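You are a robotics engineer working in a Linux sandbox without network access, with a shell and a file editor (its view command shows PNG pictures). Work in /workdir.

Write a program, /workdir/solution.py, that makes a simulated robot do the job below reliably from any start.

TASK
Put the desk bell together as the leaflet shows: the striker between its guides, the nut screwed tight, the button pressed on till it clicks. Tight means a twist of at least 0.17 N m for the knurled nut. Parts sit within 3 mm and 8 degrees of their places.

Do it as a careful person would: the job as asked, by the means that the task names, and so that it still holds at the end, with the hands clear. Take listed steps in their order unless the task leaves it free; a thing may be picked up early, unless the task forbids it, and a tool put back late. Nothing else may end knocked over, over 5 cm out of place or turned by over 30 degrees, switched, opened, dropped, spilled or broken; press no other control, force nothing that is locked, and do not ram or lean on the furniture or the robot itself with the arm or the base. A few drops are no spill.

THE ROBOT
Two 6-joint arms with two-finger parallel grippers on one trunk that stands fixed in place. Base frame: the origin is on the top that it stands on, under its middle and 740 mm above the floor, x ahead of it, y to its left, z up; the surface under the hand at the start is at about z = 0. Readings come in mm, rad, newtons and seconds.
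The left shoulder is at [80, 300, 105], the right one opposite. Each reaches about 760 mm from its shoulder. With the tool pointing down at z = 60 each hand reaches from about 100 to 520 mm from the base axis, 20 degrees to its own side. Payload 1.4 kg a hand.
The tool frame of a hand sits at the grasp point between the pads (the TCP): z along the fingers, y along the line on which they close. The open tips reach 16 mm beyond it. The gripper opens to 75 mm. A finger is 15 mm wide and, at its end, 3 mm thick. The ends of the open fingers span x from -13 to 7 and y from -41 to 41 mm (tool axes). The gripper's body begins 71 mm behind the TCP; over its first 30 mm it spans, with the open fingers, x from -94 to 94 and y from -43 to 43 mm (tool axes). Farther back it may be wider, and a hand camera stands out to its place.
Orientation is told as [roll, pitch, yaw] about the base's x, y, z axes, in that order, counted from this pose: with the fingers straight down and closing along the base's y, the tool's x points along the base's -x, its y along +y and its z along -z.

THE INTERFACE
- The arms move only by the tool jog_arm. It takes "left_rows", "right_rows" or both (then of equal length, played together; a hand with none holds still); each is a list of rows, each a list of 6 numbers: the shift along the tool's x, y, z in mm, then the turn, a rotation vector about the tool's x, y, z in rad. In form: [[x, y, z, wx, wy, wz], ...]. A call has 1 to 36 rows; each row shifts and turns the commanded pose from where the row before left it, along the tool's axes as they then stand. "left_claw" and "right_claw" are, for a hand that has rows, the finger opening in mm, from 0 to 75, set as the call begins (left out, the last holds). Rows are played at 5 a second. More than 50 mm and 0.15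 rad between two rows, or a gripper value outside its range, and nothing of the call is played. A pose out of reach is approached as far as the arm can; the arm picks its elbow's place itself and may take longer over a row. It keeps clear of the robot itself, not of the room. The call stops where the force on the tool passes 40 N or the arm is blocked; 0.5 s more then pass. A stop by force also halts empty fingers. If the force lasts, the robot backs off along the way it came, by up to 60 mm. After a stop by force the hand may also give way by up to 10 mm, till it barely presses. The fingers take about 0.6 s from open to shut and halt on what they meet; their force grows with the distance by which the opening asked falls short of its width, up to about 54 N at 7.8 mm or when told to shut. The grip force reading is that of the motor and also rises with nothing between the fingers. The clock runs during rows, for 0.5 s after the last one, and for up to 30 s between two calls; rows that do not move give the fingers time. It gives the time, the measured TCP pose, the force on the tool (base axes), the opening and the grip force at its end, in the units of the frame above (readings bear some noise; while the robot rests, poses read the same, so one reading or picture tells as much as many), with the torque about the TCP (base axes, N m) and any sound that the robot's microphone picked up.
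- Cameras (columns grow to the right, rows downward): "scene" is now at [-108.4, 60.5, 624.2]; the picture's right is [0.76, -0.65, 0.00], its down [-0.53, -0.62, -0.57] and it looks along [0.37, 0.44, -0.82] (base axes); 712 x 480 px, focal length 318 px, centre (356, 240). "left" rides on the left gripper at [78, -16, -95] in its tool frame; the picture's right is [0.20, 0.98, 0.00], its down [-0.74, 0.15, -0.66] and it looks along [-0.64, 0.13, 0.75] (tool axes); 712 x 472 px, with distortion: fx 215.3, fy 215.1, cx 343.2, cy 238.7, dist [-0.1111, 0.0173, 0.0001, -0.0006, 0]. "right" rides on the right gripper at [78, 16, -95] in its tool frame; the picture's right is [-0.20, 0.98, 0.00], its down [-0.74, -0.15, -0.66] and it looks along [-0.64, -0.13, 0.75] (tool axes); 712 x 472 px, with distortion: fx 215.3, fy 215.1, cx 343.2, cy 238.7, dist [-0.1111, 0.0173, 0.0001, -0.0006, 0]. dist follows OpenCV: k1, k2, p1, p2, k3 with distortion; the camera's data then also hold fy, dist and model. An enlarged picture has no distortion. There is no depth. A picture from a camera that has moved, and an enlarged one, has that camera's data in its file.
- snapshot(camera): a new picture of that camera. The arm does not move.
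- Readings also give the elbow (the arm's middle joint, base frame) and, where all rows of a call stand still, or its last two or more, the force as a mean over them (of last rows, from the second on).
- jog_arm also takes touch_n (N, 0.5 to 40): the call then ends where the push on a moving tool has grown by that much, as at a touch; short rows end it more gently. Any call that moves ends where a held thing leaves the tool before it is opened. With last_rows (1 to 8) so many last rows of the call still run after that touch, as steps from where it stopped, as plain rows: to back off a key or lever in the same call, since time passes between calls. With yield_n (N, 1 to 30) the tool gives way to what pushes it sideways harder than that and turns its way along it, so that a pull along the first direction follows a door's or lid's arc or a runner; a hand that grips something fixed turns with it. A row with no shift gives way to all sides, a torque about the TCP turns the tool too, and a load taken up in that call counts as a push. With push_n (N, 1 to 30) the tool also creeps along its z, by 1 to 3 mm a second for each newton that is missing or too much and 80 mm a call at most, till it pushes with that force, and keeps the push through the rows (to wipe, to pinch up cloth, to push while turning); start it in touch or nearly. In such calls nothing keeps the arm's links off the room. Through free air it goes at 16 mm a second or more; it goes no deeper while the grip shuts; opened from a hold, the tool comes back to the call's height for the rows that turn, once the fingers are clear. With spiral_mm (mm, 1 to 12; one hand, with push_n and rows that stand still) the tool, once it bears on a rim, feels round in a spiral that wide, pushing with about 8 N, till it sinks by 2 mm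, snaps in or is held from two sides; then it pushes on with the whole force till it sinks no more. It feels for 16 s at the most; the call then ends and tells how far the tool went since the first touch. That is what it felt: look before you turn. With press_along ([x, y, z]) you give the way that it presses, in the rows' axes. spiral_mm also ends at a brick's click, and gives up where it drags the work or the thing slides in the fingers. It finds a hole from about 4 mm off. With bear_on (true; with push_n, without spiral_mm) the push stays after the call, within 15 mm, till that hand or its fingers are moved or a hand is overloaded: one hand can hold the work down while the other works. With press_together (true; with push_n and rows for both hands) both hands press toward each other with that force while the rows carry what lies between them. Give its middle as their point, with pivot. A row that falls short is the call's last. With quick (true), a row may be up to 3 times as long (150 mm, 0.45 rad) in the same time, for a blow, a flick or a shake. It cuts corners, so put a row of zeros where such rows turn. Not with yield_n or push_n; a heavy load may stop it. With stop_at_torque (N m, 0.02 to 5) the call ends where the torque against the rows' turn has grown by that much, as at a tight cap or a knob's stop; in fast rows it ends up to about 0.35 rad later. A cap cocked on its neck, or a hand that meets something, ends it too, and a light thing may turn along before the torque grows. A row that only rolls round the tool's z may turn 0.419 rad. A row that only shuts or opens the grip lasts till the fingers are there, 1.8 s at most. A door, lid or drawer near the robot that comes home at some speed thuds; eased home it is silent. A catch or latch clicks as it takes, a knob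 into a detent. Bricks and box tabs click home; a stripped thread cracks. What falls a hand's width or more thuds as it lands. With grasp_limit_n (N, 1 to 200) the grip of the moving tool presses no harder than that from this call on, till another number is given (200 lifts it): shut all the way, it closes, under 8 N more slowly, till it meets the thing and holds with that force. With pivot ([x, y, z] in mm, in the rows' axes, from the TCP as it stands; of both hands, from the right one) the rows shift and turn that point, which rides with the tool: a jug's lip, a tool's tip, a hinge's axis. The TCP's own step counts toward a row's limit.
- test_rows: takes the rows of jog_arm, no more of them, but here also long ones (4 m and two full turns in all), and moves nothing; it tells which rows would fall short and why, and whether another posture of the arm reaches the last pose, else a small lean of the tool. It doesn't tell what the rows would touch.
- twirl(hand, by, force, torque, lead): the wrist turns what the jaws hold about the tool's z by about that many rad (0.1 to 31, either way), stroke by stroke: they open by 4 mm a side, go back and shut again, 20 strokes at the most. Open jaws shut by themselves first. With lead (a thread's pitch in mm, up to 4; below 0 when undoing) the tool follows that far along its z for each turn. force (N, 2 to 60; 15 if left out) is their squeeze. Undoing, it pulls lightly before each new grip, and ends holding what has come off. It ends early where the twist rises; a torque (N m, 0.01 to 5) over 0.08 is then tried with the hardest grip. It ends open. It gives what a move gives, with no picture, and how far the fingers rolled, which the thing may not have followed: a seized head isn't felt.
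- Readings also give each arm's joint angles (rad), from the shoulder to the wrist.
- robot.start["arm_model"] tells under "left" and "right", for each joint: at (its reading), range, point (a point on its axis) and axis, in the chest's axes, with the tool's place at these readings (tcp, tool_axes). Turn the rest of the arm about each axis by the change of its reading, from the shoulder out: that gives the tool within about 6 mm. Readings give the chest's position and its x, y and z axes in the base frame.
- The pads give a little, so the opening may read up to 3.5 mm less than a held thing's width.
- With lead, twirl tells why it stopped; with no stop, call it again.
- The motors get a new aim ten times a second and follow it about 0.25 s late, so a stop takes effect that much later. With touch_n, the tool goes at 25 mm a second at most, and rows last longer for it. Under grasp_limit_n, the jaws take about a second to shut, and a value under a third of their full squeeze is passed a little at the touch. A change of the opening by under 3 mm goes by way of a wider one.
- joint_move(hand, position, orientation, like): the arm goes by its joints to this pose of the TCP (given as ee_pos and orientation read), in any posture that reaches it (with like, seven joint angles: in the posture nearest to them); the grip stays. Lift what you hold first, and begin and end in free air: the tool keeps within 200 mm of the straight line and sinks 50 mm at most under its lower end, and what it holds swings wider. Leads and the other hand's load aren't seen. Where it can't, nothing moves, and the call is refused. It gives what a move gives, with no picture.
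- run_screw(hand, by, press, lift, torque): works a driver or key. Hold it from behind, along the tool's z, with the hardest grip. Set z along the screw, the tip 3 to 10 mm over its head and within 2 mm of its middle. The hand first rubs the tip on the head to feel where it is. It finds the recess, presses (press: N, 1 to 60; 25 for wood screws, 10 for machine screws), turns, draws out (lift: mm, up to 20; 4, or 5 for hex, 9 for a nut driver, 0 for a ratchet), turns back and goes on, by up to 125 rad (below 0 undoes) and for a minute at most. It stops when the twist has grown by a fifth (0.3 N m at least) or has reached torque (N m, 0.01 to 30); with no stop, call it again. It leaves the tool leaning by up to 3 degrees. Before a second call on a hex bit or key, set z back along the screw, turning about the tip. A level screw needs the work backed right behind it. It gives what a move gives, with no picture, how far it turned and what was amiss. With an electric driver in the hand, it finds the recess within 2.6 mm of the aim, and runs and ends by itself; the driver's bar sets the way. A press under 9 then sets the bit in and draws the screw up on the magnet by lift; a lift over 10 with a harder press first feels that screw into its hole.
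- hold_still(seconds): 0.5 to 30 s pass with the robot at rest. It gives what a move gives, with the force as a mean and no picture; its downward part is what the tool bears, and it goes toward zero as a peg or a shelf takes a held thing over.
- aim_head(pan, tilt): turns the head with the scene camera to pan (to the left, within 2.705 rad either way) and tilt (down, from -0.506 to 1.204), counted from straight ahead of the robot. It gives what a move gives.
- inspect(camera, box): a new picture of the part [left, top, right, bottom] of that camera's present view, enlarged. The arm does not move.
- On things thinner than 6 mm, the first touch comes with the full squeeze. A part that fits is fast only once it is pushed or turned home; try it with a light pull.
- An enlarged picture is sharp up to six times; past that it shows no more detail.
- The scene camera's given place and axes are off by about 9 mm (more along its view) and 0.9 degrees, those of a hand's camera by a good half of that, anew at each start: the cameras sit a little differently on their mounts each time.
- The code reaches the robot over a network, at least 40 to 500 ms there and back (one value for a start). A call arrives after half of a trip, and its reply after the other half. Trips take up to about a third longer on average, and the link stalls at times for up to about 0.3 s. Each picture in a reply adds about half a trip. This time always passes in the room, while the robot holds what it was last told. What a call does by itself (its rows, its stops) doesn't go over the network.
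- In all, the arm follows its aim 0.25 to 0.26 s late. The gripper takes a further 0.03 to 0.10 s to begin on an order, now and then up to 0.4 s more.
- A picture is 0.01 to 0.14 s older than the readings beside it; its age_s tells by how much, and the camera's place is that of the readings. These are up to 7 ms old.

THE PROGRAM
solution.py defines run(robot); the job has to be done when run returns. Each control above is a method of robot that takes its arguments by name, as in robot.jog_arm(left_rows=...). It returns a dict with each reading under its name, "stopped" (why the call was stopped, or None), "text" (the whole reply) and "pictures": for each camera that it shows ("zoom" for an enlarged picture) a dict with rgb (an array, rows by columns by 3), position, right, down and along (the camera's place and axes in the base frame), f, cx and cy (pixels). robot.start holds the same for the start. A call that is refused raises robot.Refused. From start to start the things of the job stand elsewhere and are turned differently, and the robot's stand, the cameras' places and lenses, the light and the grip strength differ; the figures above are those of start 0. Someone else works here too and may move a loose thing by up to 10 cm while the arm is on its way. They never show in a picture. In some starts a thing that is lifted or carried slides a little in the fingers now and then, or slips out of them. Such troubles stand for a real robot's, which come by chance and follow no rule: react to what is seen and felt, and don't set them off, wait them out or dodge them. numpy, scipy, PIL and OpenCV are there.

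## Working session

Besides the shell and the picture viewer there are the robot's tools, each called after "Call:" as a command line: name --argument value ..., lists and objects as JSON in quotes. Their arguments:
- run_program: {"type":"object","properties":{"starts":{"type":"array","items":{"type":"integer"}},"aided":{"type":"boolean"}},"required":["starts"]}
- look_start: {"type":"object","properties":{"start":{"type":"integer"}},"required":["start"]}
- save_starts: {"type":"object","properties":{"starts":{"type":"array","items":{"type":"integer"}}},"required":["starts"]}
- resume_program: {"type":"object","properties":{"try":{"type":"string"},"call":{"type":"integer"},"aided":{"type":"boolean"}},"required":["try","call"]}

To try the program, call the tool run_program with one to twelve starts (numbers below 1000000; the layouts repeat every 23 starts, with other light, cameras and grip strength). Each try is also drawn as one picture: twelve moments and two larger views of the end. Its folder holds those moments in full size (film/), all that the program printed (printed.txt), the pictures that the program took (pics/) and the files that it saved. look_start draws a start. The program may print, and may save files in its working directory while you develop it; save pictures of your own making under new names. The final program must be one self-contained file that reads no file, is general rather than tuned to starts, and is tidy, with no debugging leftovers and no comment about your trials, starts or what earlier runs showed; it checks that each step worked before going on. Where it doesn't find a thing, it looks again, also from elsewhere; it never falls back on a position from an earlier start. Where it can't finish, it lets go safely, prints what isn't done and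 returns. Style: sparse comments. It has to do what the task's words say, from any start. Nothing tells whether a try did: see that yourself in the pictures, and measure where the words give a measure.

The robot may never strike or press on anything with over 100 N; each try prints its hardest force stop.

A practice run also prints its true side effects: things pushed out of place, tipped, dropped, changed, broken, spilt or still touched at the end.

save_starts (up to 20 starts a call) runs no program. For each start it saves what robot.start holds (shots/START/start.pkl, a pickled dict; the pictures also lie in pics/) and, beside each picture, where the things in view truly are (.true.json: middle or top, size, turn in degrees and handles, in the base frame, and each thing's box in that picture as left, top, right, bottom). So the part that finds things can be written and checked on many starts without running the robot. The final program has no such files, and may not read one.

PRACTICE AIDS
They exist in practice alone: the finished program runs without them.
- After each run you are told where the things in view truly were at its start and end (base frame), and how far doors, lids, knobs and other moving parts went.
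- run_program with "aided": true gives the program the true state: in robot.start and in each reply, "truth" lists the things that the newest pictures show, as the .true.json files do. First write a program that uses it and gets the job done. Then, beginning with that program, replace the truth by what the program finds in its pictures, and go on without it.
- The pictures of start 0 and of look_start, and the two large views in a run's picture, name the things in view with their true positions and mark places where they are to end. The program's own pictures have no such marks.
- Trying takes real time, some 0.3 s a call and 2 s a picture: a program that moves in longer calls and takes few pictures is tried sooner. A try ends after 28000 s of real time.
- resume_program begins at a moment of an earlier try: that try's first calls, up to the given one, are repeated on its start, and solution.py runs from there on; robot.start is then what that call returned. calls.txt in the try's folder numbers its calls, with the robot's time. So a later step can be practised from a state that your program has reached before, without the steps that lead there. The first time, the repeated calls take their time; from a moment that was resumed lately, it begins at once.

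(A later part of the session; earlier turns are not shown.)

Call:
run_program --starts '[14,19]'

```text
start 14: the program ran to its end; ended at 39 s after 18 calls; force stops 0; side effects: none; picture: runs/011_start14/film.png
truly, at the start (base frame, mm): bell foot middle [112.0, 118.0, 28.0], turned -159.0 degrees; bell striker middle [1.0, 240.0, 8.0], turned 149.0 degrees; bell spacer middle [103.0, 468.0, 11.0], turned 17.0 degrees; fibre washer middle [244.0, 266.0, 16.0], turned -74.0 degrees; bell gong middle [224.0, 23.0, 14.0], turned 39.0 degrees; bell plunger middle [217.0, 362.0, 36.0], turned -74.0 degrees; knurled nut middle [143.0, 23.0, 5.0], turned 119.0 degrees; bell button middle [101.0, -37.0, 6.0], turned 113.0 degrees; bell leaflet middle [436.0, 237.0, 133.0], turned -101.0 degrees; bell parts board middle [230.0, 315.0, 13.0], turned -74.0 degrees; printer hood middle [215.0, -550.0, 40.0], turned -90.0 degrees; ribbon cassette middle [95.0, -540.0, 14.0], turned -90.0 degrees
truly, at the end (base frame, mm): bell foot middle [112.0, 118.0, 28.0], turned -159.0 degrees; bell striker middle [1.0, 240.0, 8.0], turned 149.0 degrees; fibre washer middle [244.0, 266.0, 16.0], turned -74.0 degrees; bell gong middle [224.0, 23.0, 14.0], turned 39.0 degrees; bell plunger middle [217.0, 362.0, 36.0], turned -74.0 degrees; knurled nut middle [143.0, 23.0, 5.0], turned 119.0 degrees; bell button middle [101.0, -37.0, 6.0], turned 113.0 degrees; bell parts board middle [230.0, 315.0, 13.0], turned -74.0 degrees; bell leaflet middle [436.0, 237.0, 133.0], turned -101.0 degrees; printer hood middle [215.0, -550.0, 40.0], turned -90.0 degrees

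start 19: the program ran to its end; ended at 37 s after 18 calls; force stops 0; side effects: none; picture: runs/011_start19/film.png
truly, at the start (base frame, mm): bell foot middle [388.0, 360.0, 28.0], turned 60.0 degrees; bell striker middle [292.0, 490.0, 8.0], turned -35.0 degrees; bell spacer middle [202.0, 369.0, 11.0], turned 25.0 degrees; fibre washer middle [551.0, 398.0, 16.0], turned -137.0 degrees; bell gong middle [342.0, 260.0, 14.0], turned -44.0 degrees; bell plunger middle [625.0, 465.0, 36.0], turned -137.0 degrees; knurled nut middle [279.0, 387.0, 5.0], turned 124.0 degrees; bell button middle [123.0, 390.0, 6.0], turned -112.0 degrees
truly, at the end (base frame, mm): bell foot middle [388.0, 360.0, 28.0], turned 60.0 degrees; bell striker middle [292.0, 490.0, 8.0], turned -35.0 degrees; bell spacer middle [202.0, 369.0, 11.0], turned 25.0 degrees; bell gong middle [342.0, 260.0, 14.0], turned -44.0 degrees; bell plunger middle [625.0, 465.0, 36.0], turned -137.0 degrees; knurled nut middle [279.0, 387.0, 5.0], turned 124.0 degrees; bell button middle [123.0, 390.0, 6.0], turned -112.0 degrees
```

```bash
cd /workdir && ls && wc -l *.py
```

```text
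an1.py
an2.py
an3.py
arm0.py
cal0.py
cal1.py
dev.py
exp.py
geo.py
geo2.py
kin.py
mont.py
pics
runs
shots
solution.py
start0
tab.py
tmp
view.py
vis.py
   17 an1.py
   18 an2.py
   32 an3.py
   73 arm0.py
   17 cal0.py
   29 cal1.py
   41 dev.py
   20 exp.py
   47 geo.py
   70 geo2.py
  106 kin.py
   14 mont.py
  199 solution.py
   10 tab.py
   13 view.py
  198 vis.py
  904 total
```

```bash
cd /workdir && cat kin.py vis.py arm0.py exp.py
```

```text
import numpy as np
import cv2
from scipy.spatial.transform import Rotation as Rot

DOWN = np.diag([-1.0, 1.0, -1.0])
LIVE = [0, 1, 3, 4, 5, 6]


def rot(v):
    return cv2.Rodrigues(np.asarray(v, float).reshape(3, 1))[0]


def rotvec(R):
    return Rot.from_matrix(R).as_rotvec()


def pose(R, p):
    T = np.eye(4)
    T[:3, :3], T[:3, 3] = R, p
    return T


def inv(T):
    return pose(T[:3, :3].T, -T[:3, :3].T @ T[:3, 3])


def unit(v):
    v = np.asarray(v, float)
    return v / np.linalg.norm(v)


def read_pose(r):
    return pose(Rot.from_euler('xyz', r['left_orientation']).as_matrix() @ DOWN, r['left_ee_pos'])


def lifted(T, dz):
    return pose(T[:3, :3], T[:3, 3] + [0, 0, dz])


def turn_z(a):
    return pose(rot([0, 0, a]), [0, 0, 0])


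def wrap(a):
    return (a + np.pi) % (2 * np.pi) - np.pi


class Chain:
    """The left arm's six joints, from the model that the robot gives."""

    def __init__(self, start):
        m = start['arm_model']['left']
        C, c = np.array(start['chest axes'], float).T, np.array(start['chest position'], float)
        self.q0 = np.array(m['at'])[LIVE]
        self.lo, self.hi = np.array(m['range'])[LIVE].T
        self.axes = np.array([unit(C @ m['axis'][j]) for j in LIVE])
        self.points = np.array([C @ m['point'][j] + c for j in LIVE])
        self.T0 = pose(Rot.from_matrix(C @ np.array(m['tool_axes']).T).as_matrix(), C @ m['tcp'] + c)
        T, _, p = self.frames(np.array([0, 0, 1, 1, 1, 0]) * np.pi / 2)
        wrist = np.array([p[5, 0], p[5, 1], p[4, 2]])
        self.base, self.level, self.wrist = p[0, :2], T[:3, :3], T[:3, :3].T @ (wrist - T[:3, 3])
        flat = [x[0] - p[0, 0] + 1j * x[2] for x in (p[1], p[2], p[3], wrist)]
        self.shoulder, (self.upper, self.fore, self.neck) = flat[0], np.diff(flat)

    def frames(self, q):
        R, p = np.eye(3), np.zeros(3)
        axes, points = [], []
        for a, o, d in zip(self.axes, self.points, q - self.q0):
            axes.append(R @ a)
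            points.append(R @ o + p)
            S = rot(a * d)
            R, p = R @ S, p + R @ (o - S @ o)
        return pose(R, p) @ self.T0, np.array(axes), np.array(points)

    def fk(self, q):
        return self.frames(q)[0]

    def jac(self, q):
        T, axes, points = self.frames(q)
        return T, np.vstack([np.cross(axes, T[:3, 3] - points).T, axes.T])

    def ik(self, T):
        """Joint angles for a tool pose, elbow up; None where it is out of reach."""
        w = T[:3, 3] + T[:3, :3] @ self.wrist
        d = w[:2] - self.base
        az = np.arctan2(d[1], d[0])
        E = rot([0, 0, -az]) @ T[:3, :3] @ self.level.T
        pitch, roll, spin = np.arctan2(E[0, 2], E[2, 2]), np.arcsin(np.clip(-E[1, 2], -1, 1)), np.arctan2(E[1, 0], E[1, 1])
        v = np.hypot(*d) + 1j * w[2] - self.neck * np.exp(-1j * pitch) - self.shoulder
        a, b = abs(self.upper), abs(self.fore)
        c = (a * a + abs(v) ** 2 - b * b) / (2 * a * abs(v))
        if abs(c) >= 1:
            return None
        upper = a * np.exp(1j * (np.angle(v) + np.arccos(c)))
        q2, q23 = np.angle(self.upper / upper), np.angle(self.fore / (v - upper))
        return np.array([-az, q2, q23 - q2 + np.pi / 2, pitch - q23 + np.pi / 2, roll + np.pi / 2, spin])

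    def solve(self, T):
        q = self.ik(T)
        for _ in range(2):
            A, J = self.jac(q)
            q = q + np.linalg.lstsq(J, np.r_[T[:3, 3] - A[:3, 3], rotvec(T[:3, :3] @ A[:3, :3].T)], rcond=1e-6)[0]
        return q

    def slack(self, q):
        return -1.0 if q is None else min((q - self.lo).min(), (self.hi - q).min())

class Lathe:
    """A solid of revolution: (radius, height, sharp) corners, running out, up and in."""

    def __init__(self, corners, at=(0, 0, 0), step=0.6):
        p = np.array(corners, float)
        self.r, self.z, self.sharp = p.T
        self.at = np.array(at, float)
        d = np.roll(p[:, :2], -1, 0) - p[:, :2]
        self.length = np.maximum(np.hypot(*d.T), 1e-6)
        self.d = d / self.length[:, None]
        self.n = np.c_[self.d[:, 1], -self.d[:, 0]]
        count = (2 * np.pi * self.r / step).astype(int)
        self.ring = np.repeat(np.arange(len(p)), count)
        self.angle = np.concatenate([(np.arange(k) + 0.37 * i % 1) * 2 * np.pi / max(k, 1) for i, k in enumerate(count)])
        count = np.round(self.length / step).astype(int) * (self.r + np.roll(self.r, -1) > 0) * (np.abs(self.n[:, 0]) > 0.05)
        self.wall = np.repeat(np.arange(len(p)), count)
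        self.share = np.concatenate([(np.arange(k) + 0.5) / max(k, 1) for k in count])
        self.z0 = self.z.min() - 0.3
        grid = np.zeros((int((self.z.max() - self.z0) * 10) + 5, int(self.r.max() * 10) + 5), np.uint8)
        cv2.fillPoly(grid, [np.int32(np.c_[self.r, self.z - self.z0] * 160)], 1, shift=4)
        self.grid = cv2.erode(grid, np.ones((3, 3), np.uint8)).astype(bool)

    def edges(self, eye):
        eye = eye - self.at
        rho, phi, h = np.hypot(eye[0], eye[1]), np.arctan2(eye[1], eye[0]), eye[2]
        i, t = self.ring, self.angle
        a, b = (n[:, 0] * (rho * np.cos(t) - self.r[i]) + n[:, 1] * (h - self.z[i]) > 0 for n in (self.n[i - 1], self.n[i]))
        keep = (a != b) | (a & (self.sharp[i] > 0))
        i, t = i[keep], t[keep]
        j = self.wall
        c = (self.n[j, 0] * self.r[j] - self.n[j, 1] * (h - self.z[j])) / (self.n[j, 0] * rho)
        keep = np.abs(c) < 1
        j, s, u = np.tile(j[keep], 2), np.tile(self.share[keep], 2), np.r_[np.arccos(c[keep]), -np.arccos(c[keep])]
        k, s, w = np.r_[i, j], np.r_[np.zeros(len(i)), s], np.r_[t, u] + phi
        self.ids = k, s, w
        along = np.r_[np.c_[-np.sin(t + phi), np.cos(t + phi), 0 * t],
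                      np.c_[self.d[j, 0] * np.cos(u + phi), self.d[j, 0] * np.sin(u + phi), self.d[j, 1]]]
        return self.points(k, s, w), along

    def points(self, k, s, w):
        r, z = self.r[k] + s * self.length[k] * self.d[k, 0], self.z[k] + s * self.length[k] * self.d[k, 1]
        return np.c_[r * np.cos(w), r * np.sin(w), z] + self.at

    def holds(self, X):
        X = X - self.at
        i = np.clip((X[..., 2] - self.z0) * 10 + 0.5, 0, self.grid.shape[0] - 1).astype(np.int32)
        j = np.minimum(np.hypot(X[..., 0], X[..., 1]) * 10 + 0.5, self.grid.shape[1] - 1).astype(np.int32)
        return self.grid[i, j]


class Block:
    """A box between two corners, of which the upper face's edges are looked for."""

    def __init__(self, lo, hi, sides=(0, 1), step=0.6):
        self.lo, self.hi = np.array(lo, float), np.array(hi, float)
        P, D = [], []
        for a in sides:
            for b in (lo[1 - a], hi[1 - a]):
                for s in np.arange(lo[a] + step / 2, hi[a], step):
                    P.append([b, s, hi[2]] if a else [s, b, hi[2]])
                    D.append(np.eye(3)[a])
        self.P, self.D = np.array(P), np.array(D)

    def edges(self, eye):
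        return self.P, self.D

    def holds(self, X):
        return ((X > self.lo + 0.1) & (X < self.hi - 0.1)).all(-1)


MARCH = np.r_[np.arange(0.4, 8, 0.6), np.arange(8, 75, 1.5)].astype(np.float32)


def outline(solids, eye, hiding=()):
    """Edge points and their directions as seen from eye; hiding lists (solids, pose in this frame) in the way."""
    P, D = (np.concatenate(x) for x in zip(*(s.edges(eye) for s in solids)))
    ray = eye - P
    ray /= np.linalg.norm(ray, axis=1, keepdims=True)
    X = (P[:, None] + ray[:, None] * MARCH[:, None]).astype(np.float32)
    hidden = np.zeros(len(P), bool)
    for group, T in [(solids, np.eye(4))] + list(hiding):
        Y = (X - T[:3, 3].astype(np.float32)) @ T[:3, :3].astype(np.float32)
        for s in group:
            hidden |= s.holds(Y).any(1)
    return P[~hidden], D[~hidden], ~hidden


class View:
    """An enlarged picture; poses given to its methods are in its camera's frame."""

    def __init__(self, pic):
        self.rgb, self.f, self.c = pic['rgb'], pic['f'], np.array([pic['cx'], pic['cy']]) - 0.5
        self.size = np.array(self.rgb.shape[1::-1])
        x = np.sqrt(self.rgb.astype(np.float32) + 6)
        x *= 10 / np.percentile(x[::8, ::8], 75)
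        self.img = cv2.GaussianBlur(x @ np.float32([[.3, 1.1, .5], [.5, -1.1, .5], [.2, 0, -1]]), (0, 0), 0.8)
        self.free = np.ones(self.rgb.shape[:2], np.uint8)

    def pixel(self, X):
        return self.c + self.f * X[..., :2] / np.maximum(X[..., 2:], 1.0)

    def ray(self, u):
        return unit(np.r_[(u - self.c) / self.f, 1])

    def draw(self, solids, T, hiding=(), margin=2):
        back = inv(T)
        P, D, seen = outline(solids, back[:3, 3], [(s, back @ H) for s, H in hiding])
        X = P @ T[:3, :3].T + T[:3, 3]
        u = self.pixel(X)
        d = self.pixel(X + 0.1 * D @ T[:3, :3].T) - u
        n = np.c_[d[:, 1], -d[:, 0]] / (np.linalg.norm(d, axis=1, keepdims=True) + 1e-9)
        ok = ((u > margin) & (u < self.size - 1 - margin)).all(1)
        if margin >= 0:
            ok[ok] = self.free[u[ok, 1].astype(int), u[ok, 0].astype(int)] > 0
        self.kept = np.flatnonzero(seen)[ok]
        return P[ok], u[ok], n[ok]

    def probe(self, u, n, reach):
        """Offset along n and strength of the likeliest edge within reach pixels."""
        s = np.arange(-reach - 2, reach + 3, dtype=np.float32)
        line = 0
        for side in (-2, -1, 0, 1, 2):
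            g = np.float32((u + side * np.c_[-n[:, 1], n[:, 0]])[:, None] + n[:, None] * s[:, None])
            line = line + cv2.remap(self.img, g[..., 0], g[..., 1], cv2.INTER_LINEAR, borderMode=cv2.BORDER_REPLICATE) / 5
        g = np.linalg.norm(line[:, 2:] - line[:, :-2], axis=2) / 2
        peak = (g[:, 1:-1] >= g[:, :-2]) & (g[:, 1:-1] > g[:, 2:])
        g1 = g[:, 1:-1]
        k = np.argmax(peak * g1 / (g1 + 0.15) * np.exp(-0.5 * (s[2:-2] / (0.8 * reach)) ** 2), 1)
        i = np.arange(len(u))
        a, b, c = g[i, k], g[i, k + 1], g[i, k + 2]
        off = s[2:-2][k] + np.clip(0.5 * (a - c) / np.minimum(a - 2 * b + c, -1e-6), -0.5, 0.5)
        return off, b * peak[i, k]

    def refine(self, solids, T, lean=0.02, spin=1e-3, shift=30.0, hiding=(), reaches=(8, 5, 3, 2, 2), prior=None):
        """The pose that lays the outline on the picture's edges, and the share of the outline that meets one."""
        prior = T if prior is None else prior
        T = T.copy()
        W = 1 / np.r_[np.ones(3) * shift, lean, lean, spin] ** 2
        for reach in reaches:
            P, u, n = self.draw(solids, T, hiding)
            if len(P) < 15:
                return T, 0.0
            off, g = self.probe(u, n, reach)
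            goal = (u * n).sum(1) + off
            w0 = g ** 2 / (g ** 2 + 0.07 ** 2)
            for _ in range(4):
                X = P @ T[:3, :3].T + T[:3, 3]
                e = goal - (self.pixel(X) * n).sum(1)
                a = np.c_[n, -(n * X[:, :2]).sum(1) / X[:, 2]] * (self.f / X[:, 2:]) @ T[:3, :3]
                J = np.c_[a, np.cross(P, a)]
                w = 0.3 * w0 / (1 + (e / (0.3 * reach)) ** 2) ** 2
                D = inv(T) @ prior
                d = np.linalg.solve(J.T @ (J * w[:, None]) + np.diag(W), J.T @ (w * e) + W * np.r_[D[:3, 3], rotvec(D[:3, :3])])
                T = T @ pose(rot(d[3:]), d[:3])
        self.info = J.T @ (J * w[:, None])
        return T, float(np.mean(w0 * np.exp(-0.5 * (e / 0.8) ** 2)))

    def maps(self, k):
        """Edge evidence in twelve directions at 1/k size."""
        if getattr(self, 'k', None) != k:
            img = cv2.GaussianBlur(cv2.resize(self.img, None, fx=1 / k, fy=1 / k, interpolation=cv2.INTER_AREA), (0, 0), 0.5)
            gx, gy = cv2.Sobel(img, -1, 1, 0, scale=1 / 8), cv2.Sobel(img, -1, 0, 1, scale=1 / 8)
            xx, xy, yy = (gx * gx).sum(2), (gx * gy).sum(2), (gy * gy).sum(2)
            free = cv2.resize(self.free, img.shape[1::-1], interpolation=cv2.INTER_NEAREST)
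            self.k, self.evidence = k, []
            for a in np.arange(12) * np.pi / 12:
                c, s = np.float32(np.cos(a)), np.float32(np.sin(a))
                g = np.sqrt(np.maximum(c * c * xx + 2 * c * s * xy + s * s * yy, 0))
                g = np.maximum(g - 1.5 * np.sqrt(np.maximum(xx + yy - g * g, 0)), 0)
                g = g / (g + 0.12)
                g = cv2.GaussianBlur(g, (0, 0), 0.7) - 0.7 * cv2.GaussianBlur(g, (0, 0), 4)
                self.evidence.append(np.where(free, g, np.float32(0.03)))
        return self.evidence

    def seek(self, solids, guesses, span, k=3, hiding=(), best=3):
        """Slides each guessed pose up to span pixels over the picture; gives the best few poses."""
        maps, R = self.maps(k), max(2, int(span / k))
        pad = 2 * R + 2
        maps = [cv2.copyMakeBorder(m, pad, pad, pad, pad, cv2.BORDER_CONSTANT, value=0.02) for m in maps]
        found = []
        for T in guesses:
            P, u, n = self.draw(solids, T, hiding, margin=-R * k)
            if len(P) < 15:
                continue
            pick = np.linspace(0, len(P) - 1, min(len(P), 220)).astype(int)
            way = np.round(np.arctan2(n[pick, 1], n[pick, 0]) * 12 / np.pi).astype(int) % 12
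            S = np.zeros((2 * R + 1, 2 * R + 1), np.float32)
            for (x, y), m in zip(np.round((u[pick] + 0.5) / k - 0.5).astype(int) + pad, way):
                S += maps[m][y - R:y + R + 1, x - R:x + R + 1]
            mid = P.mean(0) @ T[:3, :3].T + T[:3, 3]
            for _ in range(2):
                y, x = np.unravel_index(S.argmax(), S.shape)
                moved = T.copy()
                moved[:2, 3] += np.array([x - R, y - R]) * k * mid[2] / self.f
                found.append((S[y, x] / len(pick), moved))
                cv2.circle(S, (int(x), int(y)), 4, -1e3, -1)
        return sorted(found, key=lambda c: -c[0])[:best]

BAND = np.array([8.0, 25.0, 17.0, 22.0, 19.0, 14.5]) / 1000
BIAS = np.array([2.0, -4.0, -3.0, 1.0, 1.0, 1.0]) / 1000


def tool(p, yaw, tilt):
    return pose(rot([0, 0, yaw]) @ rot([0, -tilt, 0]) @ DOWN, p)


def project(pic, X):
    d = np.asarray(X, float) - pic['position']
    return np.array([pic['cx'], pic['cy']]) + pic['f'] * np.array([d @ pic['right'], d @ pic['down']]) / (d @ pic['along'])


class Arm:
    def __init__(self, robot):
        self.robot, self.chain = robot, Chain(robot.start)
        self.q = self.chain.q0.copy()
        self.take(robot.start)
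        self.qc, self.Tc = self.q.copy(), self.T.copy()
        self.log = []

    def take(self, r):
        self.r, self.T = r, read_pose(r)
        self.q = self.chain.solve(self.T)
        return r

    def play(self, qs, **kw):
        fine, last = [], self.qc
        for q in qs:
            D = inv(self.chain.fk(last)) @ self.chain.fk(q)
            n = int(max(np.linalg.norm(D[:3, 3]) / 40, np.linalg.norm(rotvec(D[:3, :3])) / 0.13)) + 1
            fine += [last + (q - last) * k / n for k in range(1, n + 1)]
            last = q
        qs = fine
        for i in range(0, len(qs), 36):
            rows = []
            for q in qs[i:i + 36]:
                T = self.chain.fk(q)
                D = inv(self.Tc) @ T
                rows.append([float(x) for x in np.r_[D[:3, 3], rotvec(D[:3, :3])]])
                self.qc, self.Tc = q, T
            r = self.take(self.robot.jog_arm(left_rows=rows, **kw))
            self.log.append((self.qc.copy(), self.q.copy(), {k: v for k, v in r.items() if k != 'pictures'}))
            if r['stopped']:
                print(r['text'])
                break
        return r

    def go(self, q, **kw):
        d = q - self.q
        qc = q + BIAS + BAND * np.sign(d) * (np.abs(d) > 0.003)
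        n = int(max(2, np.ceil(np.linalg.norm(self.chain.fk(qc)[:3, 3] - self.Tc[:3, 3]) / 20), np.ceil(np.abs(qc - self.qc).max() / 0.06)))
        return self.play([self.qc + (qc - self.qc) * (0.5 - 0.5 * np.cos(np.pi * k / n)) for k in range(1, n + 1)], **kw)

    def goto(self, T, **kw):
        a = np.arctan2(T[1, 3] - 300, T[0, 3] - 60)
        q = self.chain.ik(T)
        if q is None or (q > self.chain.hi - 0.03).any() or (q < self.chain.lo + 0.03).any():
            print('no ik', T[:3, 3], q)
            return False
        self.go(q, **kw)
        return True

    def zoom(self, X, k=6):
        T = self.T
        R = np.array([[0.20, 0.98, 0], [-0.74, 0.15, -0.66], [-0.64, 0.13, 0.75]])
        d = R @ ((inv(T) @ np.r_[X, 1])[:3] - [78, -16, -95])
        p = self.robot.start['pictures']['left']
        u = np.array([p['cx'], p['cy']]) + p['f'] * d[:2] / d[2]
        w, h = 356 / k, 236 / k
        u = np.clip(u, [w, h], [712 - w, 472 - h])
        return self.robot.inspect(camera='left', box=[int(u[0] - w), int(u[1] - h), int(u[0] + w), int(u[1] + h)])['pictures']['zoom']
import pickle
def run(robot):
    A=Arm(robot); B=A.chain.base
    shots=[]
    def at(az,r,z,yaw,tilt): return tool([B[0]+r*np.cos(az),B[1]+r*np.sin(az),z],az+yaw,tilt)
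    az0=-A.q[0]
    A.goto(at(az0,230,200,0,0.35))
    A.goto(at(1.75,230,200,0,0.35)); A.goto(at(1.75,340,190,0,0.35))
    robot.aim_head(pan=0.55,tilt=0.9)
    p=robot.snapshot(camera='scene')['pictures']['scene']; shots.append(('scene',A.q,A.T,p))
    for X in ([130,150,0],[330,300,0],[430,500,0]):
        u=project(p,X); k=np.linalg.norm(X-p['position'])/p['f']/0.9; W,H=356/k,240/k
        z=robot.inspect(camera='scene',box=[int(u[0]-W),int(u[1]-H),int(u[0]+W),int(u[1]+H)])['pictures']['zoom']
        shots.append(('szoom',A.q,A.T,z))
    for az,yaw,r in ((1.2,1.57,220),(0.5,0,260),(0.5,1.57,220),(-0.3,1.57,220),(-1.0,1.57,190)):
        T=at(az,r,190,yaw,0.3*(yaw==0)); T[:3,:3]=rot(np.array([np.sin(az),-np.cos(az),0])*0.25)@T[:3,:3]
        A.goto(T,left_claw=0)
        z=robot.inspect(camera='left',box=[0,0,712,472])['pictures']['zoom']
        shots.append(('hand',A.q,A.T,z))
    pickle.dump((A.log,shots),open('log.pkl','wb'))
```

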